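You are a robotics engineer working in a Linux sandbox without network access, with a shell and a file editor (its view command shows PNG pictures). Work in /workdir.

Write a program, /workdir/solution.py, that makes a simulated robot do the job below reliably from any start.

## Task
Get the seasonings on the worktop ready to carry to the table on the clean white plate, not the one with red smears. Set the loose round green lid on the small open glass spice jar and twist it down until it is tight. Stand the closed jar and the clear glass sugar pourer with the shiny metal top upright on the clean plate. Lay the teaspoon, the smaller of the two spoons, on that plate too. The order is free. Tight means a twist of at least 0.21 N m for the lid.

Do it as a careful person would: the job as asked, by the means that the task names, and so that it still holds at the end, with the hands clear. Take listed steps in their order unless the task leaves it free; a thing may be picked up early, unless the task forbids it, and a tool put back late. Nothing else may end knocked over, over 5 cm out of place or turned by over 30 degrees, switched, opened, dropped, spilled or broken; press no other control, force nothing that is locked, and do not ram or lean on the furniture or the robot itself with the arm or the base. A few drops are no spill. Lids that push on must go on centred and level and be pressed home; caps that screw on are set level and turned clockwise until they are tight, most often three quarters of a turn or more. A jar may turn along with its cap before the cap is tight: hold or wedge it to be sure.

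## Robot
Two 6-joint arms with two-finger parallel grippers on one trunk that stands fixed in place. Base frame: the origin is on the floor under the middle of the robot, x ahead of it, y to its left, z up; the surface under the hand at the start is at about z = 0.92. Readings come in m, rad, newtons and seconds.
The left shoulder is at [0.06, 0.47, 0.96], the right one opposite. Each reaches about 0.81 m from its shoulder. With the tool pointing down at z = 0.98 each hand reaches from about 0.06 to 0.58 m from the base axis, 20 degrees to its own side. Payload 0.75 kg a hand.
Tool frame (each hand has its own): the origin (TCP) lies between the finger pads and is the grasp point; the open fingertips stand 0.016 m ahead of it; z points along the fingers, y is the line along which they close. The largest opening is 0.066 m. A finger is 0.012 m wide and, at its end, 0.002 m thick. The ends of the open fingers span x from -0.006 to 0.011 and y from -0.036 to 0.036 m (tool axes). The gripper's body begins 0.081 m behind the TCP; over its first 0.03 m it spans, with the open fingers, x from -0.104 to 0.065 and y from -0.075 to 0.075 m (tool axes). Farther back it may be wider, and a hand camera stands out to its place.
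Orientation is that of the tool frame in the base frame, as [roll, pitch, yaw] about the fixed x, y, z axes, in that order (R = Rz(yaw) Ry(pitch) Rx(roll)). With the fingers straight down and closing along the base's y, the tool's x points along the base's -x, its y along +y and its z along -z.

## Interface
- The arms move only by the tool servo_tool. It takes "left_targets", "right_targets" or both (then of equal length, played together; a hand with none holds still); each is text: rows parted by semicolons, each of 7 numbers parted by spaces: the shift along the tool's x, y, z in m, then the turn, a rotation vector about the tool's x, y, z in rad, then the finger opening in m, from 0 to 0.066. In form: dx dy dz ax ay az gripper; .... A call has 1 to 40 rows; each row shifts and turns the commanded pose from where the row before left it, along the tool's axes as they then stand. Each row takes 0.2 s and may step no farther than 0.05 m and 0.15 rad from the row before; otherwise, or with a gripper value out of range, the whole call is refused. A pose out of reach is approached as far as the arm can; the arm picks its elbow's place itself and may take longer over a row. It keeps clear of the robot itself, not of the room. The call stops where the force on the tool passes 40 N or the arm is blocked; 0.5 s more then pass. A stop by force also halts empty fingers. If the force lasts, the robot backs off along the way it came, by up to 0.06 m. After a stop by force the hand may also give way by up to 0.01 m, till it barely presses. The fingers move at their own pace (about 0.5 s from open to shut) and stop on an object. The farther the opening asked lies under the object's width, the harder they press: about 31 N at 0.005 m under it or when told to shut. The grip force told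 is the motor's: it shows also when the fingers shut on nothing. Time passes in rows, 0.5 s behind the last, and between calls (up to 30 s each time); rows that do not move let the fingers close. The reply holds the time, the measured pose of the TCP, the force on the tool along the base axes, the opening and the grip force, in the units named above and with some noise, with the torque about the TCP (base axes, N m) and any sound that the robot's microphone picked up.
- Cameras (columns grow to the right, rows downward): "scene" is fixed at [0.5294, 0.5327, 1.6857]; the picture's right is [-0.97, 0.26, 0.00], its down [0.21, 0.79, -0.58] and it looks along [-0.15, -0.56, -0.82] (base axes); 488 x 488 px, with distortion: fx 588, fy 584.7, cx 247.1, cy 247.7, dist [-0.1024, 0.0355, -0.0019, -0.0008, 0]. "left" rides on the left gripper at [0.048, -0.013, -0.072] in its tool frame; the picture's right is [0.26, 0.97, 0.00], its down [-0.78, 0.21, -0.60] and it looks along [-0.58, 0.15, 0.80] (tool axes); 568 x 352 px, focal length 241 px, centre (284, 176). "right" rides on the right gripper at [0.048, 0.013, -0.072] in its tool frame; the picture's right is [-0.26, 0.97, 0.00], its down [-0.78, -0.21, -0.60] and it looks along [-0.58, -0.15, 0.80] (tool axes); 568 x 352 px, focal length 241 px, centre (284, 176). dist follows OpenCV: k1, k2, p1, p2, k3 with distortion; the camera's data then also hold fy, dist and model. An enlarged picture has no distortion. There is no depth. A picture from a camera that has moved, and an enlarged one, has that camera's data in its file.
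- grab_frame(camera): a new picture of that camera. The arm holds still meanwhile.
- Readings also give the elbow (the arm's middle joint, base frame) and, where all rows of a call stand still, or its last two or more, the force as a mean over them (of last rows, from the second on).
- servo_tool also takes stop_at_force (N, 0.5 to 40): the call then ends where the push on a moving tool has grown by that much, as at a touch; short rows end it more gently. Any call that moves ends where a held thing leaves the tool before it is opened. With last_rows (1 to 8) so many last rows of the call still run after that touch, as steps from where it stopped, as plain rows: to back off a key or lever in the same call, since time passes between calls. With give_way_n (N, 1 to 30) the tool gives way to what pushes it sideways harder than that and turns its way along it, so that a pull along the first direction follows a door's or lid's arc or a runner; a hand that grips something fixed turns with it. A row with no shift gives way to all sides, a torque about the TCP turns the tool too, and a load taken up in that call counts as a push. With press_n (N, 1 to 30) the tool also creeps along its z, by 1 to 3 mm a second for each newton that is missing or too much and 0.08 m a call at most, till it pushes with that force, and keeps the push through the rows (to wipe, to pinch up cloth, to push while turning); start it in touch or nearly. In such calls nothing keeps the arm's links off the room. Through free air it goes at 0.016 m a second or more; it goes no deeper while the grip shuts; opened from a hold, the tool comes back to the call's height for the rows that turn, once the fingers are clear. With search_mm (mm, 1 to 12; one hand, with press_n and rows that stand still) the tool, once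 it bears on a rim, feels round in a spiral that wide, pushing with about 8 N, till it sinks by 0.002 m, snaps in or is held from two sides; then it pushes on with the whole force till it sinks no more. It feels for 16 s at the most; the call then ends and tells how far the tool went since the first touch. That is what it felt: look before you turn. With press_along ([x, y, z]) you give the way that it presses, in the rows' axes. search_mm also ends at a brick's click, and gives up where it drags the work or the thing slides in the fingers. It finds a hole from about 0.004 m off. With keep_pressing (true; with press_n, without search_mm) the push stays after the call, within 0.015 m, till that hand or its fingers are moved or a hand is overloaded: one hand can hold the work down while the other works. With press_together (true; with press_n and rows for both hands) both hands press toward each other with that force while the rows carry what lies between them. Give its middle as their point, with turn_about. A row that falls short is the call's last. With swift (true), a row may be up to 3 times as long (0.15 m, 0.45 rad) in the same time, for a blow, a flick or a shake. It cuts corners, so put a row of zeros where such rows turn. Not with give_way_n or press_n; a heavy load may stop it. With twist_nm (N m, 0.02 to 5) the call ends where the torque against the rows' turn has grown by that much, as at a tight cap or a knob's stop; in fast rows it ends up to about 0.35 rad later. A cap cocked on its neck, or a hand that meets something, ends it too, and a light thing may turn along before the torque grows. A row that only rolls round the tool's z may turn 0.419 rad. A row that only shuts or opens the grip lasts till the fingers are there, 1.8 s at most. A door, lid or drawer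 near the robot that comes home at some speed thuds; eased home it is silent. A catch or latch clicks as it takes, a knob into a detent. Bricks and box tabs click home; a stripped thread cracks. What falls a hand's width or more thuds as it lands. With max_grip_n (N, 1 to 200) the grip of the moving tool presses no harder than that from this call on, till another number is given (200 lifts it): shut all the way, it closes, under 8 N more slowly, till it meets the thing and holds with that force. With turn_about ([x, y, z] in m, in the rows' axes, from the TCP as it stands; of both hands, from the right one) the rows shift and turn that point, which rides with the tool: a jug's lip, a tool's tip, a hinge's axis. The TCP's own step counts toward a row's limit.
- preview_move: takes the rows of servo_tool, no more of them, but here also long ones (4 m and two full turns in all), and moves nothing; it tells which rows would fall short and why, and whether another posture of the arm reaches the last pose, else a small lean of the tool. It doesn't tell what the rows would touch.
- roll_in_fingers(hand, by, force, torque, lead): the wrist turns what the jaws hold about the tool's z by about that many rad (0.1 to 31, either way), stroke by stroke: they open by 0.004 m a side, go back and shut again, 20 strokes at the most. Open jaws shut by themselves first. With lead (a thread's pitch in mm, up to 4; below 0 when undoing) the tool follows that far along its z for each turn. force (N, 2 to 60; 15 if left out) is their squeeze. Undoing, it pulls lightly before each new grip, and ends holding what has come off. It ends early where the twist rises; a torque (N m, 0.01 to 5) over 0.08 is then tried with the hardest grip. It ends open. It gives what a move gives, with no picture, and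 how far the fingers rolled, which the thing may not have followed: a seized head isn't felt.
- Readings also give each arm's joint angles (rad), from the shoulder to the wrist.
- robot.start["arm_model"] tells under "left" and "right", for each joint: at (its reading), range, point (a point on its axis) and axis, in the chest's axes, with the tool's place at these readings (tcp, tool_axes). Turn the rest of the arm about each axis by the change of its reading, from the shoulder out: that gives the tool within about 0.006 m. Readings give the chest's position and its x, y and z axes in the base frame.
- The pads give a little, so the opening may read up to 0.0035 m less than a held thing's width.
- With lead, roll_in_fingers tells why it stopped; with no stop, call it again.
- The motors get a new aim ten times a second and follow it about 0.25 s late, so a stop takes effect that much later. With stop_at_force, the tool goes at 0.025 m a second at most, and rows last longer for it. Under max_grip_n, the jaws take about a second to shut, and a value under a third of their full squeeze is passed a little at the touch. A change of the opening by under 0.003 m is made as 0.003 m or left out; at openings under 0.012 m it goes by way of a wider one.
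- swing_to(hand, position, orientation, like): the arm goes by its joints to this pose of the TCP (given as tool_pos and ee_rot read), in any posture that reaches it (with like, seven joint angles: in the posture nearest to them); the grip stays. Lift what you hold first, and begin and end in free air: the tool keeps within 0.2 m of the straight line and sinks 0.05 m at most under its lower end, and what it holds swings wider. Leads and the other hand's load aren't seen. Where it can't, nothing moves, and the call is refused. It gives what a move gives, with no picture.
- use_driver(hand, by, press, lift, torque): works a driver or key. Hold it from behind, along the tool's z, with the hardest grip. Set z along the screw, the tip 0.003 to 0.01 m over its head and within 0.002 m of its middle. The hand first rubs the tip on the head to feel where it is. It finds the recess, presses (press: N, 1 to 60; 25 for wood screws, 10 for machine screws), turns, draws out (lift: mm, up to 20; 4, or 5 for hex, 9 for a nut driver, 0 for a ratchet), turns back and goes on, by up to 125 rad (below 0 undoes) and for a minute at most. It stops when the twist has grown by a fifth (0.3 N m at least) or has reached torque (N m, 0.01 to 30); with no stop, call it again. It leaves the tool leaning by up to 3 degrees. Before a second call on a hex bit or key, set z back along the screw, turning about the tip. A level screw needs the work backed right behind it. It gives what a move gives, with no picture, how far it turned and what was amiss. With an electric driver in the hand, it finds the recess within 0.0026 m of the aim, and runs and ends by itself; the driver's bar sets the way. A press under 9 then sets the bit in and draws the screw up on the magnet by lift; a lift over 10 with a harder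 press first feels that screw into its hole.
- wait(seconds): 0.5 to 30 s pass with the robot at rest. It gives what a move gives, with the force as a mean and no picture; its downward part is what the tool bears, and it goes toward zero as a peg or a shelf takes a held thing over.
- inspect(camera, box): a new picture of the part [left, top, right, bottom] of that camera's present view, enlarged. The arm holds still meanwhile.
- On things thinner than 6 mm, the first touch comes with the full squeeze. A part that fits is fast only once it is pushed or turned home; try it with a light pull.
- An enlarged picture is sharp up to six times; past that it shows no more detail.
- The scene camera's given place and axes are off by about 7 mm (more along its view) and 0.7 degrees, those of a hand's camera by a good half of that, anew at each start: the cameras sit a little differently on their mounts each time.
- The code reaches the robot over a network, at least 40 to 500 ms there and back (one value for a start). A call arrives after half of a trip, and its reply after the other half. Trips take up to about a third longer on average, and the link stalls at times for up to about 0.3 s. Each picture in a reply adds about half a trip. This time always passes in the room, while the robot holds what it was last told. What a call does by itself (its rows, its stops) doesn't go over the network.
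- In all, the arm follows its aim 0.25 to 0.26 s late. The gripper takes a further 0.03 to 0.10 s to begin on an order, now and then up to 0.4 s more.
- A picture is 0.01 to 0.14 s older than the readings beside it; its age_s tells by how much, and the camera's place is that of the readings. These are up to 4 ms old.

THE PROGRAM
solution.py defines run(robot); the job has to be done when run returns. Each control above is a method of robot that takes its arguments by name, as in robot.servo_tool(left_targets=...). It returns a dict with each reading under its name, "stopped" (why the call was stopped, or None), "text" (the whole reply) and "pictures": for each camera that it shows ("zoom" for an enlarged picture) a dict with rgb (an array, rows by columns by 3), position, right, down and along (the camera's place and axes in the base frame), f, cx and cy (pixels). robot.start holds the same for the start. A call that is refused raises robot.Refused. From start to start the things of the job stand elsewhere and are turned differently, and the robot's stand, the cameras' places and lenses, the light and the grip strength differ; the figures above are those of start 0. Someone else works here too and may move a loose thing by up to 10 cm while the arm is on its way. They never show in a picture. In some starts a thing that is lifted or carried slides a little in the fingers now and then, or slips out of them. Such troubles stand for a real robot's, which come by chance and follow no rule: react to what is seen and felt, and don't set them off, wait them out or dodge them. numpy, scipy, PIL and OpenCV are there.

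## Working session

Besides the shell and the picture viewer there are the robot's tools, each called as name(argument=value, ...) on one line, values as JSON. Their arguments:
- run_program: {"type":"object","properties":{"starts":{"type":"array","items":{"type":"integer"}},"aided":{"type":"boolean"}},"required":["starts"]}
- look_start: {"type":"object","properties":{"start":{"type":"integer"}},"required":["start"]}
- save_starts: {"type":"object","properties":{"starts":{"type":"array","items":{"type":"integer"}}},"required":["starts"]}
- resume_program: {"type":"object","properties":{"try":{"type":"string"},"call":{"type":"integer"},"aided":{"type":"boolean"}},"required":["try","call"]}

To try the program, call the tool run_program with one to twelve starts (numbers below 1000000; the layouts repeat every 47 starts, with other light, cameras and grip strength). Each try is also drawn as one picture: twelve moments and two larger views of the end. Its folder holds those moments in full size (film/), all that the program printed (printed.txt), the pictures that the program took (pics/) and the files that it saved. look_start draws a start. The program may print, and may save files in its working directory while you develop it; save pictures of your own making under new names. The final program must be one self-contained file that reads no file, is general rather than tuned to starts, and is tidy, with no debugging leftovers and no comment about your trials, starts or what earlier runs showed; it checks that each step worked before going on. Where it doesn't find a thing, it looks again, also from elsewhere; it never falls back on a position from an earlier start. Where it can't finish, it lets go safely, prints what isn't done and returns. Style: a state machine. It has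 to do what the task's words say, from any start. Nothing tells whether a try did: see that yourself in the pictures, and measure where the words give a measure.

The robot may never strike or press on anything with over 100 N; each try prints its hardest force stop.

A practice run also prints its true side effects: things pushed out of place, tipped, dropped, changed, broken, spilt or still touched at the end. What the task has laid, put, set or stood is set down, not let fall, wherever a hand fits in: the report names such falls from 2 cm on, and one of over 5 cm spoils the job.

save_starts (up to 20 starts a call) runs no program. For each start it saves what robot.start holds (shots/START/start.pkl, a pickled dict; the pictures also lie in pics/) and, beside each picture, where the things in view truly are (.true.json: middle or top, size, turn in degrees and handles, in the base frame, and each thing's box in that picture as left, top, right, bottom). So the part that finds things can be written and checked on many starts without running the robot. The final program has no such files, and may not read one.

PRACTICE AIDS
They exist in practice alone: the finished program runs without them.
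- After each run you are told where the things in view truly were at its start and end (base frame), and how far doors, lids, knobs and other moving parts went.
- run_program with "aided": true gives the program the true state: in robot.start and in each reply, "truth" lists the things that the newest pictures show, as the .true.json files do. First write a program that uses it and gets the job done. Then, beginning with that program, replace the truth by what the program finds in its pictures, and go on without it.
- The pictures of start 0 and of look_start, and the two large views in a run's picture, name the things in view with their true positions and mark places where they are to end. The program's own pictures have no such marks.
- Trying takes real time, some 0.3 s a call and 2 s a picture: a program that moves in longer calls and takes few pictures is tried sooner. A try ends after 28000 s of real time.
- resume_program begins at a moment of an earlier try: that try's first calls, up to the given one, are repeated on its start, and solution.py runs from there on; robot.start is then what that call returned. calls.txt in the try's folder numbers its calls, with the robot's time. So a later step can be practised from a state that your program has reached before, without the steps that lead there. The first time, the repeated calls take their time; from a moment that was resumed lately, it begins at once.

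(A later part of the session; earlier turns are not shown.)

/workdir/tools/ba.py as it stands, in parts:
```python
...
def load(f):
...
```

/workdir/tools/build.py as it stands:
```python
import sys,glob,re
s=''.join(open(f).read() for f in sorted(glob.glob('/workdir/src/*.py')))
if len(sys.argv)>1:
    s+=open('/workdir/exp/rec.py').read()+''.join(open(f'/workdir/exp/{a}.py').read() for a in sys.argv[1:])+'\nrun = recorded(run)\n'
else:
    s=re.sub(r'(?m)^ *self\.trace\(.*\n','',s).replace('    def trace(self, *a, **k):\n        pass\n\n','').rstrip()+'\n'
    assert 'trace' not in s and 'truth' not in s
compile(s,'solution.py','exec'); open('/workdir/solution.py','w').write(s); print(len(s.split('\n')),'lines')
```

```bash
cd /workdir && cat src/e_plan.py
```

```text
# ---------------------------------------------------------------- the scene

# Round things as stacks of cylinders: radius, top.
BODIES = {"plate": [(0.1, 0.02)], "lid": [(0.0193, 0.018)], "jar": [(0.0215, 0.083), (0.0193, 0.104)],
          "pourer": [(0.034, 0.1), (0.024, 0.117), (0.0135, 0.135)]}
LOW_THINGS = ("plate", "lid", "spoon")
PLATE_PROFILE = ([0.062, 0.1, 0.101], [0.006, 0.02, 0.0])
# Clutter counts as tall, but for the shallow blue dish.
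CLUTTER_TOPS = np.array([0.1, 0.036])
LID_SEAT = 0.089


def cylinders(name, frame):
    """A thing with its foot in this pose, as upright cylinders: x, y, radius, top."""
    if name == "spoon":
        along = apply(frame, SPOON[:, :1] * [1, 0, 0])
        return np.c_[along[:, :2], SPOON[:, 1] + 0.002, along[:, 2] + SPOON[:, 2] + 0.002]
    return np.array([[*frame[:2, 3], radius, frame[2, 3] + top] for radius, top in BODIES[name]])


def skin(name, frame):
    """Points all round a thing, from its foot to its top."""
    ring = np.array([heading(a) for a in np.linspace(0, 2 * np.pi, 4 if name == "spoon" else 16, endpoint=False)])
    return np.concatenate([[x, y, z] + radius * ring for x, y, radius, top in cylinders(name, frame)
                           for z in (frame[2, 3], top)])


class Scene:
    """Where the things of the job are, and what else stands on the worktop."""

    def __init__(self):
        self.places, self.capped = {}, False
        self.edge = 0.25
        self.crowding = np.zeros(SEARCH.shape + (2,), np.float32)

    def chart(self, views):
        """Takes whatever isn't bare wood, nor a thing of the job, for clutter."""
        views = [view.without([skin(name, self.frame(name)) for name in self.places]) for view in views]
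        seen = sum(v.from_above(v.clear, SEARCH) for v in views)
        wood = sum(v.from_above(v.clear * v.colours["wood"], SEARCH) for v in views)
        rows = wood.sum(1) / (seen.sum(1) + 1)
        front = max(range(8, 50), key=lambda i: rows[i:i + 6].min() - rows[i - 3:i].min())
        self.edge = SEARCH.place([front, 0])[0]
        taken = (wood < 0.7 * seen) & (seen > 1.5)
        taken[:front + 3] = False
        for x, y, radius, _ in self.solids():
            taken &= np.linalg.norm(SEARCH.points()[..., :2] - [x, y], axis=2) > radius + 0.015
        taken = ndimage.binary_opening(taken, np.ones((3, 3)))
        blue = sum(v.from_above(v.clear * v.colours["blue"], SEARCH, 0.022) for v in views) > 0.4 * seen + 0.5
        blue = ndimage.binary_closing(ndimage.binary_opening(blue, np.ones((2, 2))), np.ones((13, 13)))
        shallow = ndimage.distance_transform_edt(~blue) < 4.5
        tall = ndimage.binary_opening(taken & ~shallow, np.ones((3, 3)))
        for k, cells in enumerate((tall, taken)):
            self.crowding[..., k] = np.maximum(0.2 - SEARCH.step * (ndimage.distance_transform_edt(~cells) - 1), 0)

    def looks(self, name):
        return "closed jar" if name == "jar" and self.capped else name

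    def off_plate_centre(self, place):
        return np.linalg.norm(place[..., :2] - self.places["plate"][:2], axis=-1)

    def on_plate(self, name):
        """Whether the spoon lies within the plate's rim, or a round thing stands on its flat middle."""
        if name not in self.places or "plate" not in self.places:
            return False
        parts = cylinders(name, self.frame(name))
        limit = 0.102 if name == "spoon" else PLATE_PROFILE[0][0] + 0.55 * parts[0, 2]
        return (self.off_plate_centre(parts) + parts[:, 2]).max() < limit

    def shift(self, name, place):
        """Notes a thing's new place; the plate takes along what is on it."""
        if name == "plate":
            for other in list(filter(self.on_plate, self.places)):
                self.places[other] = self.places[other] + place - self.places["plate"]
        self.places[name] = place

    def rest(self, name, places):
        """How high over the worktop a thing's foot rests at each place, and the turn by which the plate makes it lean."""
        if name == "plate" or "plate" not in self.places or self.off_plate_centre(places).min() > 0.17:
            return np.zeros(len(places)), np.zeros((len(places), 3))
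        if name == "spoon":
            turns, along, arch, weight_at = places[:, 2], SPOON[:, 0], SPOON_ARCH, 0.015
        else:
            turns = np.arctan2(*(places - self.places["plate"]).T[1::-1])
            along, arch, weight_at = BODIES[name][0][0] * np.linspace(-1, 1, 21), 0.0, 0.0
        ways = np.c_[np.cos(turns), np.sin(turns), 0 * turns]
        ground = np.interp(self.off_plate_centre(places[:, None] + along[:, None] * ways[:, None]), *PLATE_PROFILE) - arch
        slopes = np.linspace(-0.5, 0.5, 51)
        floors = (ground[:, None] - np.outer(slopes, along)).max(2)
        lowest = (floors + weight_at * slopes + 1e-4 * slopes ** 2).argmin(1)
        return floors[np.arange(len(places)), lowest], np.arctan(slopes[lowest])[:, None] * np.cross(ways, UP)

    def frame(self, name, place=None):
        place = self.places[name] if place is None else place
        (floor,), (lean,) = self.rest(name, place[None])
        return pose([place[0], place[1], TABLE + floor], rot(lean) @ rot_z(place[2]))

    def match(self, name, places, views, gap):
        return match(self.looks(name), places, views, gap, *self.rest(name, places))

    def solids(self, skip=()):
        return np.concatenate([cylinders(name, self.frame(name)) for name in self.places if name not in skip]
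                              + [[[0, 0, 0, 0]]])

    def gap(self, points, solids):
        """The least distance from points to these cylinders or to the clutter."""
        points = points.reshape(-1, 3)
        points = points[points[:, 2] < TABLE + 0.2]
        if not len(points):
            return 0.1
        side = np.c_[np.hypot(points[:, :1] - solids[:, 0], points[:, 1:2] - solids[:, 1]) - solids[:, 2],
                     0.2 - sample(self.crowding, SEARCH.cells(points)[:, ::-1])]
        over = points[:, 2:] - np.r_[solids[:, 3], TABLE + CLUTTER_TOPS]
        return np.hypot(np.maximum(side, 0), np.maximum(over, 0)).min()


# ---------------------------------------------------------------- planning

def box_points(spans):
    axes = [np.linspace(low, high, int((high - low) / 0.022) + 2) for low, high in spans]
    return np.array(list(itertools.product(*axes)))


HAND_POINTS = np.concatenate([box_points(box) for box in HAND_BOXES])


def finger_points(opening):
    return np.array([[x, side * (opening / 2 + y), 0.016 - back] for back in np.linspace(0, 0.08, 8) for side in (-1, 1)
                     for x in (-0.001 - 0.16 * back, 0.01 + 0.33 * back) for y in (0, 0.002 + 0.42 * back)])


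def hold(point, pad, pitch, tilt=0.0, turn=0.0):
    """The tool's pose, in a thing's own axes, that brings a point between the pads to a point of the thing."""
    axes = rot([tilt, 0, 0]) @ tool_axes(turn, pitch)
    return pose(np.array(point) - axes @ pad, axes)


# The ways to hold each thing, with a cost for the less safe ones.
HOLDS = {
    "spoon": [(hold([-0.003, 0, 0.0105 + 0.03 * tilt ** 2], [0.0045, 0, 0.009], pitch, tilt, turn), pitch + 60 * tilt ** 2)
              for pitch in (0, 0.25, 0.5, 0.7) for tilt in (0, -0.15, 0.15) for turn in (0, np.pi)],
    "lid": [(hold([0, 0, 0.011], [0.0045, 0, 0.007], pitch), pitch) for pitch in (0, 0.25, 0.5, 0.65)],
    "jar": [(hold([0, 0, height], [0.0045, 0, 0.004], pitch), abs(pitch - 0.75))
            for height, pitch in ((0.07, 0.25), (0.064, 0.5), (0.06, 0.75), (0.06, 0.9), (0.06, 1.05), (0.064, 1.25))],
    "pourer": [(hold([0, 0, 0.1245 + min(0.012 / np.cos(pitch), 0.0075 / np.sin(pitch))], [0.0045, 0, 0.004], pitch),
                abs(pitch - 0.8)) for pitch in (0.5, 0.65, 0.8, 0.95, 1.1, 1.25, 1.4)],
}
CAP_HOLD = hold([0, 0, 0.005], [0, 0, 0.016], 0.0)
STEADY_HOLD = hold([0, 0, 0.068], [0.0045, 0, 0.006], 1.5)
OPENINGS = {"spoon": 0.026, "lid": 0.054, "jar": OPEN, "pourer": 0.056}
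# Things are carried this high over what they pass, and the spoon higher, as one end of it may dip.
LIFT, SPOON_DIP = 0.016, 0.01
TOO_COSTLY = 25.0
RELAY_REACH = {"spoon": 0.56, "jar": 0.66, "pourer": 0.66}


def risk(gap):
    return np.exp((0.01 - gap) / 0.005) if gap > 0.002 else np.inf


def strain(arm, *tools):
    """A cost for a run of poses near the end of an arm's reach or with its forearm rolled far; it mustn't flip over."""
    joints = [arm.solve(tool, 0.02) for tool in tools]
    if any(q is None for q in joints) or any(abs(a[3] - b[3]) > 1.6 for a, b in zip(joints, joints[1:])):
        return np.inf
    return max(0.25 * q[3] ** 2 + 0.02 * q[5] ** 2 + np.exp((0.74 - q[2]) / 0.1) for q in joints)


def above(arm, tool):
    """A pose over this one, and nearer to the shoulder if need be, with all of the hand higher than the things."""
    lowest = apply(tool, np.r_[HAND_POINTS, finger_points(OPEN)])[:, 2].min()
    for back in np.arange(0, 0.25, 0.02):
        high = shifted(tool, max(TABLE + 0.17 - lowest, 0) * UP - back * heading(arm.azimuth(tool[:3, 3])))
        if arm.solve(high, 0.04) is not None:
            return high
    return None


def stand_off(tool):
    """The pose from which the hand has its last look at a thing, and to which it first withdraws."""
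    return shifted(tool, 0.015 * UP - 0.045 * tool[:3, 2])


def between(a, b, count):
    step = difference(b, a)
    return [pose(a[:3, 3] + s * step[:3], rot(s * step[3:]) @ a[:3, :3]) for s in np.linspace(0, 1, count)]


class Move:
    """A plan to carry a thing: the arm, its hold, the two places, and the tool's poses on the way."""

    def __init__(self, cost, name=None, arm=None, grasp=None, start=None, goal=None, way=None):
        self.cost, self.name, self.arm, self.grasp = cost, name, arm, grasp
        self.start, self.goal, self.way = start, goal, way


class Planner:
    """Picks grasps and ways that keep a hand, and what it carries, clear of all else."""

    def __init__(self, scene, name):
        self.scene, self.name = scene, name
        self.others, self.tall = scene.solids([name]), scene.solids((name,) + LOW_THINGS)
        self.low = scene.solids([name, "jar", "pourer"])
        self.loose = scene.solids([name, "plate"])
        self.fingers = finger_points(OPENINGS[name])

    def hand_gap(self, tools, on_plate=False):
        body = np.array([apply(tool, HAND_POINTS) for tool in tools])
        fingers = np.array([apply(tool, self.fingers) for tool in tools])
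        return min(self.scene.gap(body, self.others), body[..., 2].min() - TABLE + 0.005,
                   self.scene.gap(fingers, self.loose if on_plate else self.others))

    def reach_cost(self, arm, place, grasp, bound=np.inf):
        """The cost of bringing the open hand down to a thing at a place, or up from it."""
        frame = self.scene.frame(self.name, place)
        tool = frame @ grasp
        cost = strain(arm, tool, shifted(tool, LIFT * UP))
        if cost < bound:
            near = stand_off(tool)
            high = above(arm, near)
            if high is None or strain(arm, tool, near, high) == np.inf:
                return np.inf
            tools = between(tool, near, 4)[:-1] + between(near, high, 5)
            cost += risk(self.hand_gap(tools, frame[2, 3] > TABLE))
        return cost

    def turned(self, arm, place, grasp):
        """A place with each turn that is worth trying: round things can be taken from any side."""
        if self.name == "spoon":
            return [place]
        wide = 2.0 if grasp[2, 2] < -0.99 else 1.0
        return [np.r_[place[:2], arm.azimuth(place) + turn] for turn in wide * np.linspace(-1, 1, 9)]

    def best_reaches(self, arm, goals, grasp, count):
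        """The cheapest few of (cost, place) for reaching the goals with a grasp."""
        best = []
        for place, extra in sorted(goals, key=lambda goal: goal[1]):
            bound = best[-1][0] if len(best) == count else TOO_COSTLY
            if extra > bound:
                break
            options = [(extra + self.reach_cost(arm, p, grasp, bound - extra), p) for p in self.turned(arm, place, grasp)]
            best = sorted(best + [min(options, key=lambda o: o[0])], key=lambda o: o[0])[:count]
        return [option for option in best if option[0] < TOO_COSTLY]

    def carry(self, arm, start, goal, grasp, bend):
        """A low way, bent sideways by `bend`, for carrying the thing: its cost and the tool's poses."""
        line = goal[:2] - start[:2]
        length = np.linalg.norm(line) + 1e-6
        lean = np.arctan2(-grasp[1, 0], -grasp[0, 0])
        turns = [wrap(p[2] + lean - arm.azimuth(p)) for p in (start, goal)]
        shares = np.linspace(0, 1, int(max(length / 0.015, abs(turns[1] - turns[0]) / 0.2)) + 2)
        route = (start[:2] + np.outer(shares, line)
                 + np.outer(bend * np.sin(np.pi * shares), [-line[1], line[0]]) / length)
        frames = [pose([*xy, TABLE], rot_z(arm.azimuth(xy) + turn - lean))
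                  for xy, turn in zip(route, np.interp(shares, [0, 1], turns))]
        skins = np.array([skin(self.name, frame) for frame in frames])
        over = np.hypot(skins[..., :1] - self.low[:, 0], skins[..., 1:2] - self.low[:, 1]).min(1) < self.low[:, 2] + 0.012
        ground = np.where(over, self.low[:, 3] - TABLE, 0).max(1)
        heights = LIFT + (ground - 0.6 * np.linalg.norm(route[:, None] - route, axis=2)).max(1)
        heights = np.maximum(heights + SPOON_DIP * (self.name == "spoon"), 0.03 * (self.name in LOW_THINGS))
        way = [shifted(frame, height * UP) @ grasp for frame, height in zip(frames, heights)]
        cost = strain(arm, *way) + length + 4 * abs(bend)
        cost += 30 * max(self.scene.edge + 0.03 - route[:, 0].min(), 0)
        if cost < np.inf:
            cost += risk(min(self.hand_gap(way), self.scene.gap(skins + heights[:, None, None] * UP, self.tall)))
        return cost, way

    def deliver(self, arm, start, grasp, ends, cost, bound):
        """The best move of a thing that is held at `start` to one of the ends (cost, place)."""
        best = Move(bound)
        for put_cost, goal in ends:
            for bend in (0, 0.03, -0.03, 0.06, -0.06, 0.1, -0.1, 0.15, -0.15):
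                if cost + put_cost + 4 * abs(bend) < best.cost:
                    carry_cost, way = self.carry(arm, start, goal, grasp, bend)
                    if cost + put_cost + carry_cost < best.cost:
                        best = Move(cost + put_cost + carry_cost, self.name, arm, grasp, start, goal, way)
        return best

    def picks(self, arms, holds):
        """All that can take the thing where it is, as (cost, arm, number of the hold, place), the cheapest first."""
        picks = [(extra + self.reach_cost(arm, place, grasp), arm, k, place)
                 for arm in arms for k, (grasp, extra) in enumerate(holds)
                 for place in self.turned(arm, self.scene.places[self.name], grasp)]
        return sorted((pick for pick in picks if pick[0] < TOO_COSTLY), key=lambda pick: pick[0])

    def move(self, arms, goals, bound):
        """The best move of the thing to one of the goals (place, cost); its arm is None if there is none."""
        best, ends, holds = Move(bound), {}, HOLDS[self.name]
        least = min([extra for _, extra in goals], default=np.inf)
        for cost, arm, k, place in self.picks(arms, holds)[:30]:
            if cost + least < best.cost:
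                if (arm, k) not in ends:
                    ends[arm, k] = self.best_reaches(arm, goals, holds[k][0], 3)
                move = self.deliver(arm, place, holds[k][0], ends[arm, k], cost, best.cost)
                best = move if move.arm else best
        return best


def plate_goals(scene, name):
    """Places on the plate for a thing, with costs, that leave room for those still to come."""
    centre = scene.places["plate"] * [1, 1, 0]
    if name == "spoon":
        # Its bowl points to the jar's side, as the jar is the slimmer neighbour.
        return [(centre + 0.047 * heading(np.pi + side) + (side + turn) * UP, abs(side - 0.2) + 0.6 * (turn < 0))
                for side in np.linspace(-0.8, 1.0, 10) for turn in (np.pi / 2, -np.pi / 2)]
    spots = {}
    for thing in ("jar", "pourer"):
        radius = BODIES[thing][0][0]
        places = np.array([centre + (reach - radius) * heading(a) for reach in (0.05, 0.055, 0.06, 0.065)
                           for a in np.linspace(0, 2 * np.pi, 24, endpoint=False)])
        solids = scene.solids(["plate", "jar", "pourer"] if name == "jar" else ["plate", "pourer"])
        gaps = (np.linalg.norm(places[:, None, :2] - solids[:, :2], axis=2) - solids[:, 2]).min(1) - radius
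        slope = np.maximum(scene.off_plate_centre(places) + radius + 0.007 - PLATE_PROFILE[0][0], 0) / radius
        spots[thing] = places, np.array([risk(gap + 0.002) for gap in gaps]) + 6 * slope ** 2
    places, costs = spots[name]
    if name == "jar":
        others, other_costs = spots["pourer"]
        gaps = np.linalg.norm(places[:, None] - others, axis=2) - BODIES["jar"][0][0] - BODIES["pourer"][0][0]
        other_costs = other_costs + 25 * np.linalg.norm(others[:, :2] - scene.places["pourer"][:2], axis=1)
        costs = costs + (np.vectorize(risk, otypes=[float])(gaps) + other_costs - other_costs.min()).min(1)
    return [(place, cost) for place, cost in zip(places, costs) if cost < costs.min() + 2]


def free_spots(scene, name):
    """Places on the bare worktop for a thing, with a cost for near neighbours and for the worktop's edge."""
    spots, solids = [], scene.solids([name])
    turns = np.arange(12) * np.pi / 6 if name == "spoon" else [0.0]
    for x, y, turn in itertools.product(scene.edge + np.arange(0.05, 0.28, 0.025), np.arange(-0.35, 0.16, 0.025), turns):
        parts = cylinders(name, pose([x, y, TABLE], rot_z(turn)))
        gap = scene.gap(np.insert(parts[:, :2], 2, TABLE, 1), solids) - parts[:, 2].max()
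        if gap > 0.015 and parts[:, 0].min() > scene.edge + 0.005:
            spots.append((np.array([x, y, turn]), 0.02 / gap + 0.04 / (x - scene.edge)))
    return spots


def steady_cost(scene, left, place):
    """The cost of the left hand's level hold on the jar at a place, and the tool's pose for it."""
    tool = scene.frame("jar", np.r_[place[:2], left.azimuth(place)]) @ STEADY_HOLD
    if strain(left, tool) == np.inf:
        return np.inf, tool
    near = stand_off(tool)
    tools = between(tool, near, 3) + between(near, shifted(near, 0.15 * UP), 6)
    points = np.array([apply(t, np.r_[HAND_POINTS, finger_points(OPEN)]) for t in tools])
    return strain(left, tool) + risk(scene.gap(points, scene.solids(["jar"]))), tool


def work_cost(scene, left, right, place):
    """How well a place suits the jar while the left hand steadies it and the right one screws the lid on."""
    top = pose([place[0], place[1], TABLE + LID_SEAT], rot_z(right.azimuth(place))) @ CAP_HOLD
    cost = strain(right, shifted(top, 0.03 * UP))
    if cost < np.inf:
        solids = scene.solids(["jar"])
        sweep = np.array([apply(top @ pose(axes=rot_z(a)), finger_points(OPEN)) for a in np.linspace(0, np.pi, 7)])
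        cost += risk(scene.gap(sweep, solids) - 0.005) + steady_cost(scene, left, place)[0]
        if "lid" in scene.places:
            to_lid = (scene.places["lid"] - place) * [1, 1, 0]
            cost += risk(np.linalg.norm(to_lid) - 0.07) + risk(0.03 + to_lid @ heading(left.azimuth(place)))
        cost += strain(left, scene.frame("jar", np.r_[place[:2], left.azimuth(place)]) @ HOLDS["jar"][3][0])
    return cost + 0.04 / max(place[0] - scene.edge, 0.001)


def work_spots(scene, left, right):
    return [(place, cost + work_cost(scene, left, right, place)) for place, cost in free_spots(scene, "jar")]


def relay_spots(scene, left, name):
    """Free places from which the left hand can take a thing more easily than from where it is."""
    def effort(place):
        askew = abs(np.sin(place[2] - left.azimuth(place))) if name == "spoon" else 0.0
        return np.exp((left.reach(place) - RELAY_REACH[name]) / 0.05) * (1 + askew) + askew

    limit = min(effort(scene.places[name]) - 1, 8)
    return [(place, cost + effort(place)) for place, cost in free_spots(scene, name) if effort(place) < limit]


def spots_apart(scene, left, right, name, neighbour, least):
    """Free places for a thing at least so far from its neighbour, with a cost if they hinder the closing of the jar."""
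    later, spots = copy.deepcopy(scene), []
    later.places = {other: place for other, place in scene.places.items() if other not in (name, neighbour)}
    bench = min(work_spots(later, left, right), key=lambda spot: spot[1])[0]
    for place, cost in free_spots(scene, name):
        distance = np.linalg.norm((place - scene.places[neighbour])[:2])
        if distance > least:
            later.places[name] = place
            spot, limit = (place, 2) if name == "jar" else (bench, 10)
            hindrance = 0 if scene.capped else min(work_cost(later, left, right, spot), limit)
            spots.append((place, cost + 0.2 / distance + hindrance))
    return spots


def lid_spots(scene, right):
    """Free places to the right of the jar where the right hand can take the lid from straight above."""
    return [(place, cost + 5 * abs(right.reach(place) - 0.42)) for place, cost in free_spots(scene, "lid")
            if right.reach(place) < 0.52 and place[1] < min(scene.places["jar"][1] - 0.1, -0.2)]
```

```bash
cd /workdir; python3 tools/build.py dev; cat exp/rec.py; cat exp/dev.py | head -80; ls tools; sed -n 420,640p src/f_job.py
```

```text
1786 lines


# ---- development only
import pickle, copy, traceback
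np.set_printoptions(suppress=True, linewidth=200, precision=2)
LOG = []
def mark(name, **k): LOG.append(('mark', dict(k, name=name), {}))
class Rec:
    def __init__(s, robot):
        s.r = robot; s.start = robot.start; s.Refused = robot.Refused; s.truth = {}; s.keep('start', {}, robot.start)
    def keep(s, n, k, r):
        c = dict(r); c['pictures'] = {}
        for t in r.get('truth') or []: s.truth[t['name']] = t
        if n != 'start':
            for cam, p in (r.get('pictures') or {}).items():
                p = dict(p); p['png'] = cv2.imencode('.png', np.asarray(p.pop('rgb')))[1]; c['pictures'][cam] = p
        LOG.append((n, k, c))
    def __getattr__(s, n):
        f = getattr(s.r, n)
        def call(**k):
            try: r = f(**k)
            except s.Refused as e:
                mark('refused', call_name=n, text=str(e), truth=s.truth, places={}, tools=[]); raise
            s.keep(n, k, r); return r
        return call
def recorded(f):
    def run(robot):
        try: f(Rec(robot))
        except Exception: print(traceback.format_exc()[-900:])
        finally: pickle.dump(LOG, open('log.pkl', 'wb'))
    return run
import base64
def _state(self):
    side = lambda a: a and a.side
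    def own(a): 
        d = {n: v for n, v in a.__dict__.items() if n not in ('robot', 'reply', 'plain_view')}
        v = a.plain_view; d['pv'] = v and dict(lens=v.lens, mount=v.mount, slack=v.slack, shape=v.clear.shape); return d
    return pickle.dumps(dict(scene=copy.deepcopy(self.scene.__dict__), own={o.side: own(o) for o in (self.camera, *self.arms)},
        job={n: v for n, v in self.__dict__.items() if n not in ('robot', 'arms', 'left', 'right', 'camera', 'scene', 'held', 'lid_move')},
        lid_move=self.lid_move and dict(self.lid_move.__dict__, arm='right'),
        held=self.held and dict(self.held.__dict__, arm=self.held.arm.side)))
def _trace(self, what, **k):
    if what == 'state':
        try: k['snap'] = _state(self)
        except Exception as e: k['snap_error'] = str(e)
    k['truth'] = copy.deepcopy(self.robot.truth); k['tools'] = [a.tool for a in self.arms]; k['places'] = dict(self.scene.places)
    mark(what, **k)
Worker.trace = _trace
_look = Worker.look
def _logged_look(self, owner, *more, **kw):
    v = _look(self, owner, *more, **kw); LOG[-1][2]['view'] = dict(eye=v.eye, axes=v.axes, clear=np.packbits(v.clear > 0), wood=list(owner.wood), joints=v.joints); return v
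Worker.look = _logged_look
def restore(robot, snap):
    s = pickle.loads(base64.b64decode(snap)); j = Job(robot)
    j.scene.__dict__.update(s['scene']); j.__dict__.update(s['job'])
    for o in (j.camera, *j.arms):
        d = s['own'][o.side]; pv = d.pop('pv'); o.__dict__.update(d)
        if o is not j.camera: o.note(robot.start)
        if pv: v = o.plain_view = View.__new__(View); v.__dict__.update(pv, owner=o, clear=np.ones(pv['shape']))
    if s.get('lid_move'):
        j.lid_move = Move(0); j.lid_move.__dict__.update(s['lid_move']); j.lid_move.arm = j.right
    if s['held']:
        j.held = Move(0); j.held.__dict__.update(s['held']); j.held.arm = j.left if s['held']['arm'] == 'left' else j.right
    return j
after_stats.py
again_eval.py
aims.py
align.py
ba.py
build.py
cands.py
cast.py
cast_plot.py
drops.py
dry.py
ds.py
ed.py
fit.py
found.py
geo.py
held_ds.py
kin.py
lib.py
margin.py
mc.py
mont.py
moved_stats.py
ov.py
pou_ds.py
pou_try.py
rd.py
regress.py
regress_show.py
replay_again.py
replay_review.py
resume.py
runner.py
scene_cal.py
scene_cal2.py
seat_ds.py
seat_stats.py
snapjob.py
spoon_stats.py
stats_.py
stops.py
stress.py
sum.py
svy.py
tr.py
        picks = planner.picks([arm], [(CAP_HOLD, 0.0)])
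        if not picks or work_cost(self.scene, self.left, arm, jar) > TOO_COSTLY:
            raise Trouble("the lid can't be taken where it lies now")
        tool = self.scene.frame("lid", picks[0][3]) @ CAP_HOLD
        if not self.approach(arm, tool, skip="jar"):
            return "recover"
        over = self.cap_pose(jar, 0.118)
        high = shifted(tool, (over[2, 3] - tool[2, 3]) * UP)
        while arm.solve(high, 0.04) is None and arm.reach(high[:3, 3]) > 0.4:
            high = shifted(high, -0.01 * heading(arm.azimuth(high[:3, 3])))
        self.lid_move = Move(0.0, "lid", arm, CAP_HOLD, picks[0][3], jar, [shifted(tool, LIFT * UP), high, over])
        self.pick_up(self.lid_move)
        self.go(arm, self.lid_move.way, 0.014)
        self.seat_offsets = iter(SEAT_OFFSETS)
        return "seat_lid"

    def seat_lid(self):
        """Centres the lid over the jar and presses it down round the neck."""
        arm, offset = self.right, next(self.seat_offsets, None)
        if offset is None:
            raise Trouble("the lid doesn't go over the jar's neck")
        jar = self.scene.places["jar"] + offset * self.left.tool[:3, 2] * [1, 1, 0]
        self.go(arm, [self.cap_pose(jar, 0.11)], 0.006)
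        self.check_hold("lid", arm)
        lid, views = (arm.tool @ np.linalg.inv(CAP_HOLD))[:3, 3], self.look_at_neck()
        place, floor = self.see_lid(views, lid * [1, 1, 0], lid[2] - TABLE + np.arange(-0.006, 0.004, 0.001))
        jar = find_neck(jar, views[0])
        aim = shifted(arm.tool, np.r_[(jar - place)[:2], 0.104 - floor])
        self.go(arm, [aim], 0.004)
        arm.settle(aim, 0.0009)
        self.trace("over", thing="lid", miss=difference(arm.tool, aim))
        sank = arm.seek()
        self.trace("sought", thing="lid", miss=difference(arm.tool, aim), sank=sank)
        self.check_hold("lid", arm)
        depth = max(sank, aim[2, 3] - arm.tool[2, 3] - 0.005)
        seated = depth > SEATED
        arm.anchor()
        if seated:
            self.scene.places["jar"], self.scene.capped = jar, True
            arm.grip, arm.load, self.held, self.turned = OPENINGS["lid"], 0.0, None, 0.0
        # Pressing may have left the command far below the hand: it rises till it is free to be anchored.
        for high in [shifted(arm.tool, rise * UP) for rise in (0.03, 0.055, 0.08, 0.105)]:
            self.go(arm, [high], 0.005)
            arm.anchor()
            if not arm.adrift:
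                break
        if TIPPED < depth <= SEATED:
            raise Trouble("the lid has tipped in the fingers")
        return "twist_lid" if seated else "seat_lid"

    def grip_lid(self, turn=0.0):
        """Closes the right hand on the lid that is on the jar; tells whether the lid sits down on the neck."""
        arm, jar = self.right, self.scene.places["jar"]
        self.go(arm, [self.cap_pose(jar, LID_SEAT + 0.012, turn)], 0.015)
        place, floor = self.see_lid(self.look_at_neck(), jar, LID_HEIGHTS)
        tool = self.cap_pose(place, floor if floor > LID_HIGH else LID_SEAT, turn)
        self.go(arm, [tool], 0.005)
        arm.settle(tool, 0.001)
        arm.set_grip(0)
        self.check_hold("lid", arm)
        return floor < LID_HIGH

    def leave_lid(self):
        self.right.set_grip(OPENINGS["lid"])
        self.go(self.right, [shifted(self.right.tool, 0.016 * UP)], 0.008)

    def twist_lid(self):
        """One stroke of the wrist, clockwise, that ends early when the lid is tight."""
        arm, room, twists, firm = self.right, self.stroke()[1], [], False
        if not self.grip_lid() and self.turned < LEAST_TWIST:
            return "undo_lid"
        arm.glide([shifted(arm.tool, -0.003 * UP)], 0.003)
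        while room > 0.02 and not firm:
            binding = self.torques[-1] - np.median(self.torques) > BINDING
            step = min(0.05 if binding or not twists else 0.2, room)
            self.torques.append(arm.roll(step))
            room, self.turned = room - step, self.turned + step
            twists.append(self.torques[-1] - np.median(self.torques))
            firm = min(twists[-2:]) > VERY_TIGHT or (len(twists) > 9 and np.median(twists[-9:]) > TIGHT)
        self.trace("stroke", thing="lid", torques=[int(100 * t) for t in self.torques[-len(twists):]], turned=self.turned)
        if firm and self.turned < LEAST_TWIST:
            return "undo_lid"
        self.leave_lid()
        if not firm:
            return "twist_lid"
        self.tight = True
        self.park(arm)
        self.release(self.left, OPEN)
        self.doubts["jar"] = self.scene.places["jar"]
        return "choose"

    def undo_lid(self):
        """Turns back a lid that binds too early or rests on the rim, and lifts it off for another try."""
        arm = self.right
        while self.turned > 0:
            back = min(self.turned + 0.3, self.stroke()[1])
            self.leave_lid()
            self.grip_lid(back)
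            arm.roll(-back)
            self.turned -= back - 0.2
        self.held, self.scene.capped, self.torques = self.lid_move, False, [0.08] * 3
        self.go(arm, [shifted(arm.tool, 0.022 * UP)], 0.004)
        return "seat_lid"

    def stand_jar(self):
        self.bring("jar", plate_goals(self.scene, "jar"))
        return "choose"

    def stand_pourer(self):
        self.bring("pourer", plate_goals(self.scene, "pourer"))
        return "choose"

    def recover(self):
        """Lets go of everything, sees whether the lid is on the jar, and doubts every place."""
        scene = self.scene
        self.let_go()
        if len(scene.places) + scene.capped < len(THINGS):
            return "survey"
        if not self.tight:
            jar = scene.places["jar"]
            lid = scene.places.pop("lid", jar)
            scene.capped = fit_lid(jar, self.watch(jar, 0.1), LID_HEIGHTS)[0] > SURE["lid"]
            if not scene.capped:
                scene.places["lid"] = lid
        self.doubts = {name: self.doubts.get(name, place) for name, place in scene.places.items()}
        return "choose"

    def check(self):
        """A last look at the plate and all that is on it."""
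        self.doubts = dict(self.scene.places)
        return "choose" if self.look_again() == "choose" and self.undone() else "finish"

    def work(self, state="survey"):
        while state != "finish" and self.visits[state] < PATIENCE[state]:
            self.trace("state", state=state)
            self.visits[state] += 1
            try:
                state = getattr(self, state)()
            except Exception as trouble:
                self.trace("trouble", text=__import__("traceback").format_exc())
                print(f"In {state}: {trouble}.")
                state = "recover"
        with contextlib.suppress(Trouble, self.robot.Refused):
            self.let_go()
        for words in self.undone().values():
            print(f"Not done: {words}.")


def run(robot):
    Job(robot).work()
```

run_program(starts=[8036], aided=true)

```text
start 8036: the program ran to its end; ended at 464 s after 345 calls; force stops 2, the hardest at 40 N; side effects: none; picture: runs/060_start8036/film.png
truly, at the start (base frame, m): teaspoon middle [0.317, -0.032, 0.927], turned -8.0 degrees; side plate middle [0.371, 0.137, 0.93], turned -4.0 degrees; spice jar middle [0.451, -0.09, 0.97], turned -66.0 degrees; sugar pourer middle [0.644, -0.014, 0.987], turned 71.0 degrees; lid middle [0.43, -0.25, 0.929], turned -90.0 degrees; coffee tin lid middle [0.605, -0.145, 0.988], turned -90.0 degrees; dishwasher tablet middle [0.547, -0.242, 0.931], turned -86.0 degrees; ground coffee tin middle [0.605, -0.145, 0.955], turned -90.0 degrees; dishwasher tablet middle [0.546, -0.283, 0.931], turned -96.0 degrees; tumbler middle [0.555, 0.295, 0.966], turned -90.0 degrees; mug middle [0.598, 0.175, 0.967], turned 155.0 degrees; tablet dish middle [0.565, -0.28, 0.934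], turned -90.0 degrees; dishwasher tablet middle [0.585, -0.26, 0.931], turned -82.0 degrees; dishwasher tablet middle [0.582, -0.312, 0.931], turned -102.0 degrees
truly, at the end (base frame, m): teaspoon middle [0.326, 0.135, 0.937], turned 90.0 degrees; side plate middle [0.371, 0.137, 0.93], turned -4.0 degrees; spice jar middle [0.38, 0.171, 0.976], turned -50.0 degrees; sugar pourer middle [0.381, 0.108, 0.994], turned 65.0 degrees; lid middle [0.38, 0.171, 1.021], turned -23.0 degrees; spoon middle [0.35, 0.55, 0.929], turned -90.0 degrees
truly, parts that move: kitchen scale tare button slides from 0 (shut) to 2 (open) mm: -0 at the start, -0 to -0 on the way, -0 at the end; kettle lid turns from 0 (shut) to 82 (open) degrees: -0 at the start, -0 to -0 on the way, -0 at the end; kettle switch turns from 0 (shut) to 14 (open) degrees: 0 at the start, 0 to 0 on the way, 0 at the end; top drawer slides from 0 (shut) to 585 (open) mm: 0 at the start, 0 to 0 on the way, 0 at the end; left hot plate heat dial turns from 210 (shut) to 0 (open) degrees: 210 at the start, 210 to 210 on the way, 210 at the end; second drawer slides from 0 (shut) to 585 (open) mm: 0 at the start, 0 to 0 on the way, 0 at the end; store cupboard drawer slides from 0 (shut) to 585 (open) mm: 0 at the start, 0 to 0 on the way, 0 at the end
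```

```bash
cd /workdir && cp final_v3.py solution.py; cat tools/stops.py; python3 - <<'E'
import pickle,numpy as np
np.set_printoptions(suppress=True,precision=3,linewidth=220)
L=pickle.load(open('runs/060_start8036/log.pkl','rb'))
on=False;c=0
for n,k,r in L:
    if n not in('mark','start'): c+=1
    if n=='mark' and k['name']=='state' and k['state']=='stand_pourer': on=True
    if not on: continue
    if n=='mark':
        if k['name'] in('state','plan','at grasp','shut','carried','down','placed','trouble'):
            print('  #',k['name'],{a:(np.round(b,3) if isinstance(b,(np.ndarray,float)) else b) for a,b in k.items() if a in('state','thing','cost','arm','goal','width','place')})
    elif n in('servo_tool','swing_to'):
        s='left' if 'left_targets' in k or k.get('hand')=='left' else 'right'
        print(c,n,s,len(k.get(s+'_targets','').split(';')),round(r['clock'],1),np.array(r[s+'_tool_pos']),'F',np.array(r[s+'_contact_force']),'q',np.array(r[s+'_joint angles']),r['stopped'])
E
```

```text
exec(open('/workdir/tools/lib.py').read())
for d in sys.argv[1:]:
    M=marks(d); o=[]; held=None
    for i,m in enumerate(M):
        if m['name']=='carried':
            R=[]
            for x in M[i+1:]:
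                if x['name'] not in('review','moved'): break
                if x['name']=='moved': R.append('MOVED')
                elif x['seen']>=0.5 and (x['thing']=='plate' or x['score']<0.4): R.append('%s%.0f/%.1f'%(x['thing'][:2]*(x['thing']!='plate'),x['score']*100,x['seen']))
            o.append((m['thing'][:3]+':')*(held!=m['thing'])+','.join(R)); held=m['thing']
        if m['name']=='state': held=None
        if m['name']=='shut' and m['width']<0.001:
            a=[x for x in M[:i] if x['name']=='at grasp'][-1]; nx=[x for x in M[i:] if x['name']=='again' and x['thing']==m['thing']][0]
            o.append('EMPTY(%s then %.0f mm away)'%(m['thing'],1e3*np.linalg.norm(np.array(nx['truth'][NAMES[m['thing']]]['centre'][:2])-a['place'][:2])))
    print(d[5:],' '.join(o))
  # state {'state': 'stand_pourer'}
  # plan {'thing': 'pourer', 'cost': np.float64(5.0), 'arm': None, 'goal': None}
  # plan {'thing': 'pourer', 'cost': np.float64(5.0), 'arm': None, 'goal': None}
  # plan {'thing': 'pourer', 'cost': np.float64(10.0), 'arm': None, 'goal': None}
  # plan {'thing': 'pourer', 'cost': np.float64(5.114), 'arm': 'left', 'goal': array([ 0.381, -0.05 , -1.018])}
276 servo_tool left 27 391.0 [0.61  0.009 1.139] F [-21.3  17.2  -6.1] q [ 0.7    0.618  0.     0.923 -0.031  0.234 -0.005] None
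280 servo_tool left 5 393.1 [0.609 0.009 1.076] F [-0.6 -2.8  5.4] q [ 0.7    0.634  0.     1.11  -0.129  0.026  0.093] None
284 servo_tool left 11 396.3 [ 0.646 -0.018  1.049] F [-25.7  23.   -3.7] q [ 0.695  0.869  0.     0.761  0.002  0.148 -0.035] None
285 servo_tool left 2 397.3 [ 0.647 -0.019  1.047] F [-25.7  22.1  -3.1] q [ 0.695  0.878  0.     0.75   0.002  0.152 -0.035] None
  # at grasp {'thing': 'pourer', 'place': array([ 0.649, -0.015, -0.688])}
286 servo_tool left 2 398.6 [ 0.647 -0.019  1.048] F [-13.8  11.8   1.5] q [ 0.695  0.88   0.     0.75  -0.014  0.147 -0.024] None
  # shut {'thing': 'pourer', 'width': np.float64(0.025)}
287 servo_tool left 29 400.7 [ 0.639 -0.018  1.054] F [-24.4  20.7  -6.6] q [ 0.702  0.84   0.     0.798 -0.014  0.145 -0.026] stopped in row 8 (left hand): the force on the tool passed its limit at 40 N (the readings are from after the stop); the commanded pose is now the measured one
288 swing_to left 1 401.5 [ 0.64  -0.018  1.048] F [ 5.7 -2.4  6.4] q [ 0.7    0.848  0.     0.796 -0.026  0.148 -0.017] None
289 servo_tool left 28 403.5 [ 0.629 -0.019  1.056] F [-21.8  21.6  -6.6] q [ 0.712  0.799  0.     0.86  -0.052  0.133  0.017] stopped in row 8 (left hand): the force on the tool passed its limit at 40 N (the readings are from after the stop); the commanded pose is now the measured one
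290 swing_to left 1 404.3 [ 0.631 -0.017  1.047] F [ 8.1 -7.9  5.7] q [ 0.709  0.81   0.     0.864 -0.082  0.131  0.044] None
291 servo_tool left 25 409.9 [ 0.377 -0.051  1.06 ] F [ 11.4 -17.8  -4.6] q [ 1.025  0.291  0.     1.719  0.005 -0.229 -0.038] None
  # carried {'thing': 'pourer', 'width': np.float64(0.024)}
295 servo_tool left 3 411.5 [ 0.376 -0.049  1.057] F [ 1.3 -3.4  5. ] q [ 1.021  0.291  0.     1.737 -0.023 -0.248 -0.014] None
296 servo_tool left 2 412.5 [ 0.377 -0.051  1.051] F [-6.   8.   0.8] q [ 1.021  0.304  0.     1.737 -0.03  -0.26  -0.003] None
297 servo_tool left 2 413.5 [ 0.376 -0.051  1.049] F [ -0.6   2.2 -11.2] q [ 1.021  0.304  0.     1.735 -0.038 -0.25   0.007] None
298 servo_tool left 2 414.4 [ 0.377 -0.052  1.053] F [  1.9  -1.6 -13.1] q [ 1.021  0.304  0.     1.724 -0.044 -0.244  0.003] None
299 servo_tool left 6 416.2 [ 0.376 -0.052  1.047] F [-0.4 -5.   5.3] q [ 1.021  0.312  0.     1.745 -0.047 -0.288  0.01 ] None
  # down {'thing': 'pourer', 'width': np.float64(0.024)}
300 servo_tool left 2 417.4 [ 0.378 -0.05   1.047] F [0.8 0.6 4.8] q [ 1.021  0.312  0.     1.747 -0.017 -0.288 -0.016] None
301 servo_tool left 8 419.6 [ 0.355 -0.012  1.069] F [ 10.6 -14.3  -2.9] q [ 1.018  0.15   0.     1.909 -0.04  -0.297  0.007] None
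  # placed {'thing': 'pourer', 'goal': array([ 0.381, -0.05 , -1.018])}
  # state {'state': 'choose'}
  # state {'state': 'look_again'}
302 servo_tool left 5 421.1 [ 0.353 -0.011  1.134] F [ 2.4  0.4 -9.4] q [ 1.019  0.066  0.     1.787 -0.131 -0.093  0.098] None
303 servo_tool left 27 427.1 [0.181 0.327 1.263] F [ 0.2 -3.4 -8.9] q [ 0.897 -0.579  0.     1.41  -0.028  1.897 -0.262] None
  # state {'state': 'choose'}
  # state {'state': 'stand_pourer'}
  # plan {'thing': 'pourer', 'cost': np.float64(3.013), 'arm': 'left', 'goal': array([ 0.383,  0.107, -0.844])}
307 servo_tool left 21 434.7 [ 0.366 -0.024  1.101] F [-8.  14.9 -4.9] q [ 1.025  0.291  0.     1.229 -0.031  0.859 -0.007] None
311 servo_tool left 2 436.0 [ 0.365 -0.026  1.097] F [ 4.9 -5.8  6.1] q [ 1.028  0.293  0.     1.239 -0.035  0.845  0.   ] None
315 servo_tool left 10 439.1 [ 0.381 -0.051  1.057] F [-10.6  16.8  -5.3] q [ 1.025  0.407  0.     1.203 -0.028  0.763 -0.005] None
316 servo_tool left 2 440.2 [ 0.382 -0.052  1.056] F [ 1.1 -0.2  5.5] q [ 1.025  0.41   0.     1.204 -0.03   0.756 -0.005] None
317 servo_tool left 2 441.1 [ 0.382 -0.051  1.051] F [ 3.1 -4.5  6.7] q [ 1.025  0.412  0.     1.211 -0.033  0.75  -0.007] None
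318 servo_tool left 2 442.2 [ 0.38  -0.052  1.05 ] F [-6. 11. -2.] q [ 1.026  0.412  0.     1.211 -0.026  0.757 -0.009] None
319 servo_tool left 2 443.2 [ 0.38  -0.052  1.051] F [-11.9  18.2  -6.3] q [ 1.025  0.414  0.     1.206 -0.023  0.764 -0.01 ] None
  # at grasp {'thing': 'pourer', 'place': array([ 0.381, -0.054, -1.021])}
320 servo_tool left 2 444.4 [ 0.381 -0.051  1.051] F [-4.4  5.8  1.4] q [ 1.025  0.414  0.     1.206 -0.023  0.764 -0.012] None
  # shut {'thing': 'pourer', 'width': np.float64(0.026)}
321 servo_tool left 21 449.1 [0.382 0.107 1.087] F [ 12.6 -15.4   2.2] q [ 0.852 -0.038  0.     1.714 -0.028  0.702 -0.007] None
  # carried {'thing': 'pourer', 'width': np.float64(0.026)}
325 servo_tool left 6 451.3 [0.382 0.11  1.064] F [ 11.2 -14.9   2. ] q [ 0.843 -0.04   0.     1.796 -0.009  0.611 -0.021] None
326 servo_tool left 2 452.2 [0.382 0.112 1.068] F [ 4.7 -8.9 -6.6] q [ 0.84  -0.047  0.     1.796 -0.007  0.611 -0.028] None
327 servo_tool left 6 454.0 [0.382 0.112 1.058] F [ 0.8 -3.6  6.6] q [ 0.84  -0.042  0.     1.824 -0.002  0.571 -0.031] None
  # down {'thing': 'pourer', 'width': np.float64(0.026)}
328 servo_tool left 2 455.2 [0.383 0.112 1.058] F [ 2.3 -2.   6.8] q [ 0.84  -0.042  0.     1.826 -0.007  0.567 -0.021] None
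329 servo_tool left 9 457.6 [0.361 0.137 1.099] F [ 0.9 -1.3 -9.1] q [ 0.834 -0.169  0.     1.826  0.002  0.696 -0.031] None
  # placed {'thing': 'pourer', 'goal': array([ 0.383,  0.107, -0.844])}
  # state {'state': 'choose'}
  # state {'state': 'look_again'}
330 servo_tool left 17 461.6 [0.181 0.326 1.262] F [ 0.4 -3.3 -8.2] q [ 0.904 -0.581  0.     1.417 -0.03   1.89  -0.257] None
  # state {'state': 'choose'}
  # state {'state': 'check'}
```

```bash
cd /workdir && cat > solution.py <<'E'
import numpy as np
def run(robot):
    s=robot.start
    print({k:(np.round(v,3).tolist() if k!='stopped' else v) for k,v in s.items() if k in('clock','left_tool_pos','left_ee_rot','left_contact_force','left_joint angles','left_gripper_width','stopped')})
E
sed -n 255,292p runs/059_start8036/calls.txt | grep -v inspect | tr '\n' ';'
```

```text
255 349.8 s servo_tool;256 352.1 s servo_tool;257 353.9 s servo_tool;258 358.9 s servo_tool;262 367.2 s servo_tool;265 367.5 s grab_frame;266 369.5 s servo_tool;269 369.7 s grab_frame;270 372.8 s servo_tool;271 373.8 s servo_tool;272 375.1 s servo_tool;273 376.9 s servo_tool;274 377.8 s swing_to;275 379.7 s servo_tool;276 380.4 s swing_to;277 382.4 s servo_tool;278 383.2 s swing_to;279 385.2 s servo_tool;280 386.0 s swing_to;281 387.9 s servo_tool;282 388.7 s swing_to;283 390.6 s servo_tool;284 391.4 s swing_to;285 393.3 s servo_tool;286 394.7 s servo_tool;287 396.7 s servo_tool;288 397.8 s servo_tool;289 399.6 s servo_tool;290 400.8 s servo_tool;291 403.1 s servo_tool;292 404.4 s servo_tool;
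```

resume_program(try="059_start8036", call=318)

```text
start 8036: the program ran to its end; ended at 430 s after 0 calls; force stops 7, the hardest at 40 N; side effects: sugar pourer is still touched; picture: runs/061_start8036/film.png
truly, at the start (base frame, m): teaspoon middle [0.317, -0.032, 0.927], turned -8.0 degrees; side plate middle [0.371, 0.137, 0.93], turned -4.0 degrees; spice jar middle [0.451, -0.09, 0.97], turned -66.0 degrees; sugar pourer middle [0.644, -0.014, 0.987], turned 71.0 degrees; lid middle [0.43, -0.25, 0.929], turned -90.0 degrees; coffee tin lid middle [0.605, -0.145, 0.988], turned -90.0 degrees; dishwasher tablet middle [0.547, -0.242, 0.931], turned -86.0 degrees; ground coffee tin middle [0.605, -0.145, 0.955], turned -90.0 degrees; dishwasher tablet middle [0.546, -0.283, 0.931], turned -96.0 degrees; tumbler middle [0.555, 0.295, 0.966], turned -90.0 degrees; mug middle [0.598, 0.175, 0.967], turned 155.0 degrees; tablet dish middle [0.565, -0.28, 0.934], turned -90.0 degrees; dishwasher tablet middle [0.585, -0.26, 0.931], turned -82.0 degrees; dishwasher tablet middle [0.582, -0.312, 0.931], turned -102.0 degrees
truly, at the end (base frame, m): teaspoon middle [0.327, 0.137, 0.937], turned 90.0 degrees; side plate middle [0.371, 0.137, 0.93], turned -4.0 degrees; spice jar middle [0.382, 0.174, 0.976], turned -51.0 degrees; sugar pourer middle [0.636, -0.016, 0.991], turned 75.0 degrees; coffee tin lid middle [0.605, -0.145, 0.988], turned -90.0 degrees; kitchen scale tare button middle [0.699, 0.08, 0.939], slid to -0.0 (shut 0.0, open 0.002); kettle switch middle [0.693, -0.143, 0.958], turned to 0.0 degrees (shut 0.0, open 14.0); ground coffee tin middle [0.605, -0.145, 0.955], turned -90.0 degrees; kettle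 lid middle [0.791, -0.091, 1.135], turned to -0.0 degrees (shut 0.0, open 82.0); kettle middle [0.79, -0.118, 1.034], turned -90.0 degrees; mug middle [0.598, 0.175, 0.967], turned 155.0 degrees; kettle base middle [0.79, -0.087, 0.931], turned -90.0 degrees; kitchen scale middle [0.785, 0.135, 0.929], turned -90.0 degrees; dishwasher tablet middle [0.547, -0.242, 0.931], turned -86.0 degrees; dishwasher tablet middle [0.585, -0.26, 0.931], turned -82.0 degrees; kettle base cord middle [0.911, 0.019, 0.967]
truly, parts that move: kitchen scale tare button slides from 0 (shut) to 2 (open) mm: -0 at the start, -0 to -0 on the way, -0 at the end; kettle lid turns from 0 (shut) to 82 (open) degrees: -0 at the start, -0 to -0 on the way, -0 at the end; kettle switch turns from 0 (shut) to 14 (open) degrees: 0 at the start, 0 to 0 on the way, 0 at the end; top drawer slides from 0 (shut) to 585 (open) mm: 0 at the start, 0 to 0 on the way, 0 at the end; left hot plate heat dial turns from 210 (shut) to 0 (open) degrees: 210 at the start, 210 to 210 on the way, 210 at the end; second drawer slides from 0 (shut) to 585 (open) mm: 0 at the start, 0 to 0 on the way, 0 at the end; store cupboard drawer slides from 0 (shut) to 585 (open) mm: 0 at the start, 0 to 0 on the way, 0 at the end
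{'stopped': 'stopped in row 8 (left hand): the force on the tool passed its limit at 40 N (the readings are from after the stop); the commanded pose is now the measured one', 'clock': 430.4, 'left_tool_pos': [0.638, -0.02, 1.051], 'left_ee_rot': [2.997, 1.346, 2.293], 'left_contact_force': [-26.4, 21.1, -7.5], 'left_gripper_width': 0.025, 'left_joint angles': [0.703, 0.845, 0.0, 0.792, -0.019, 0.159, -0.014]}
```

resume_program(try="059_start8036", call=328)

```text
start 8036: the program ran to its end; ended at 444 s after 0 calls; force stops 6, the hardest at 40 N; side effects: sugar pourer is still touched; picture: runs/062_start8036/film.png
truly, at the start (base frame, m): teaspoon middle [0.317, -0.032, 0.927], turned -8.0 degrees; side plate middle [0.371, 0.137, 0.93], turned -4.0 degrees; spice jar middle [0.451, -0.09, 0.97], turned -66.0 degrees; sugar pourer middle [0.644, -0.014, 0.987], turned 71.0 degrees; lid middle [0.43, -0.25, 0.929], turned -90.0 degrees; coffee tin lid middle [0.605, -0.145, 0.988], turned -90.0 degrees; dishwasher tablet middle [0.547, -0.242, 0.931], turned -86.0 degrees; ground coffee tin middle [0.605, -0.145, 0.955], turned -90.0 degrees; dishwasher tablet middle [0.546, -0.283, 0.931], turned -96.0 degrees; tumbler middle [0.555, 0.295, 0.966], turned -90.0 degrees; mug middle [0.598, 0.175, 0.967], turned 155.0 degrees; tablet dish middle [0.565, -0.28, 0.934], turned -90.0 degrees; dishwasher tablet middle [0.585, -0.26, 0.931], turned -82.0 degrees; dishwasher tablet middle [0.582, -0.312, 0.931], turned -102.0 degrees
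truly, at the end (base frame, m): teaspoon middle [0.327, 0.137, 0.937], turned 90.0 degrees; side plate middle [0.371, 0.137, 0.93], turned -4.0 degrees; spice jar middle [0.382, 0.174, 0.976], turned -51.0 degrees; sugar pourer middle [0.637, -0.014, 0.994], turned 76.0 degrees; coffee tin lid middle [0.605, -0.145, 0.988], turned -90.0 degrees; kettle switch middle [0.693, -0.143, 0.958], turned to 0.0 degrees (shut 0.0, open 14.0); ground coffee tin middle [0.605, -0.145, 0.955], turned -90.0 degrees; kettle lid middle [0.791, -0.091, 1.135], turned to -0.0 degrees (shut 0.0, open 82.0); kettle middle [0.79, -0.118, 1.034], turned -90.0 degrees; mug middle [0.598, 0.175, 0.967], turned 155.0 degrees; kettle base middle [0.79, -0.087, 0.931], turned -90.0 degrees; kitchen scale middle [0.785, 0.135, 0.929], turned -90.0 degrees; dishwasher tablet middle [0.547, -0.242, 0.931], turned -86.0 degrees; dishwasher tablet middle [0.585, -0.26, 0.931], turned -82.0 degrees; kettle base cord middle [0.911, 0.019, 0.967]; kettle base plug middle [0.938, 0.03, 1.09], turned -90.0 degrees
truly, parts that move: kettle switch turns from 0 (shut) to 14 (open) degrees: 0 at the start, 0 to 0 on the way, 0 at the end; kettle lid turns from 0 (shut) to 82 (open) degrees: -0 at the start, -0 to -0 on the way, -0 at the end
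{'stopped': 'stopped in row 7 (left hand): the force on the tool passed its limit at 40 N (the readings are from after the stop); the commanded pose is now the measured one', 'clock': 444.0, 'left_tool_pos': [0.637, -0.018, 1.056], 'left_ee_rot': [2.96, 1.349, 2.258], 'left_contact_force': [-23.5, 20.2, -7.1], 'left_gripper_width': 0.024, 'left_joint angles': [0.703, 0.833, 0.0, 0.803, -0.033, 0.154, -0.009]}
```

```bash
cd /workdir && cp final_v3.py solution.py
```

```text
(no output)
```

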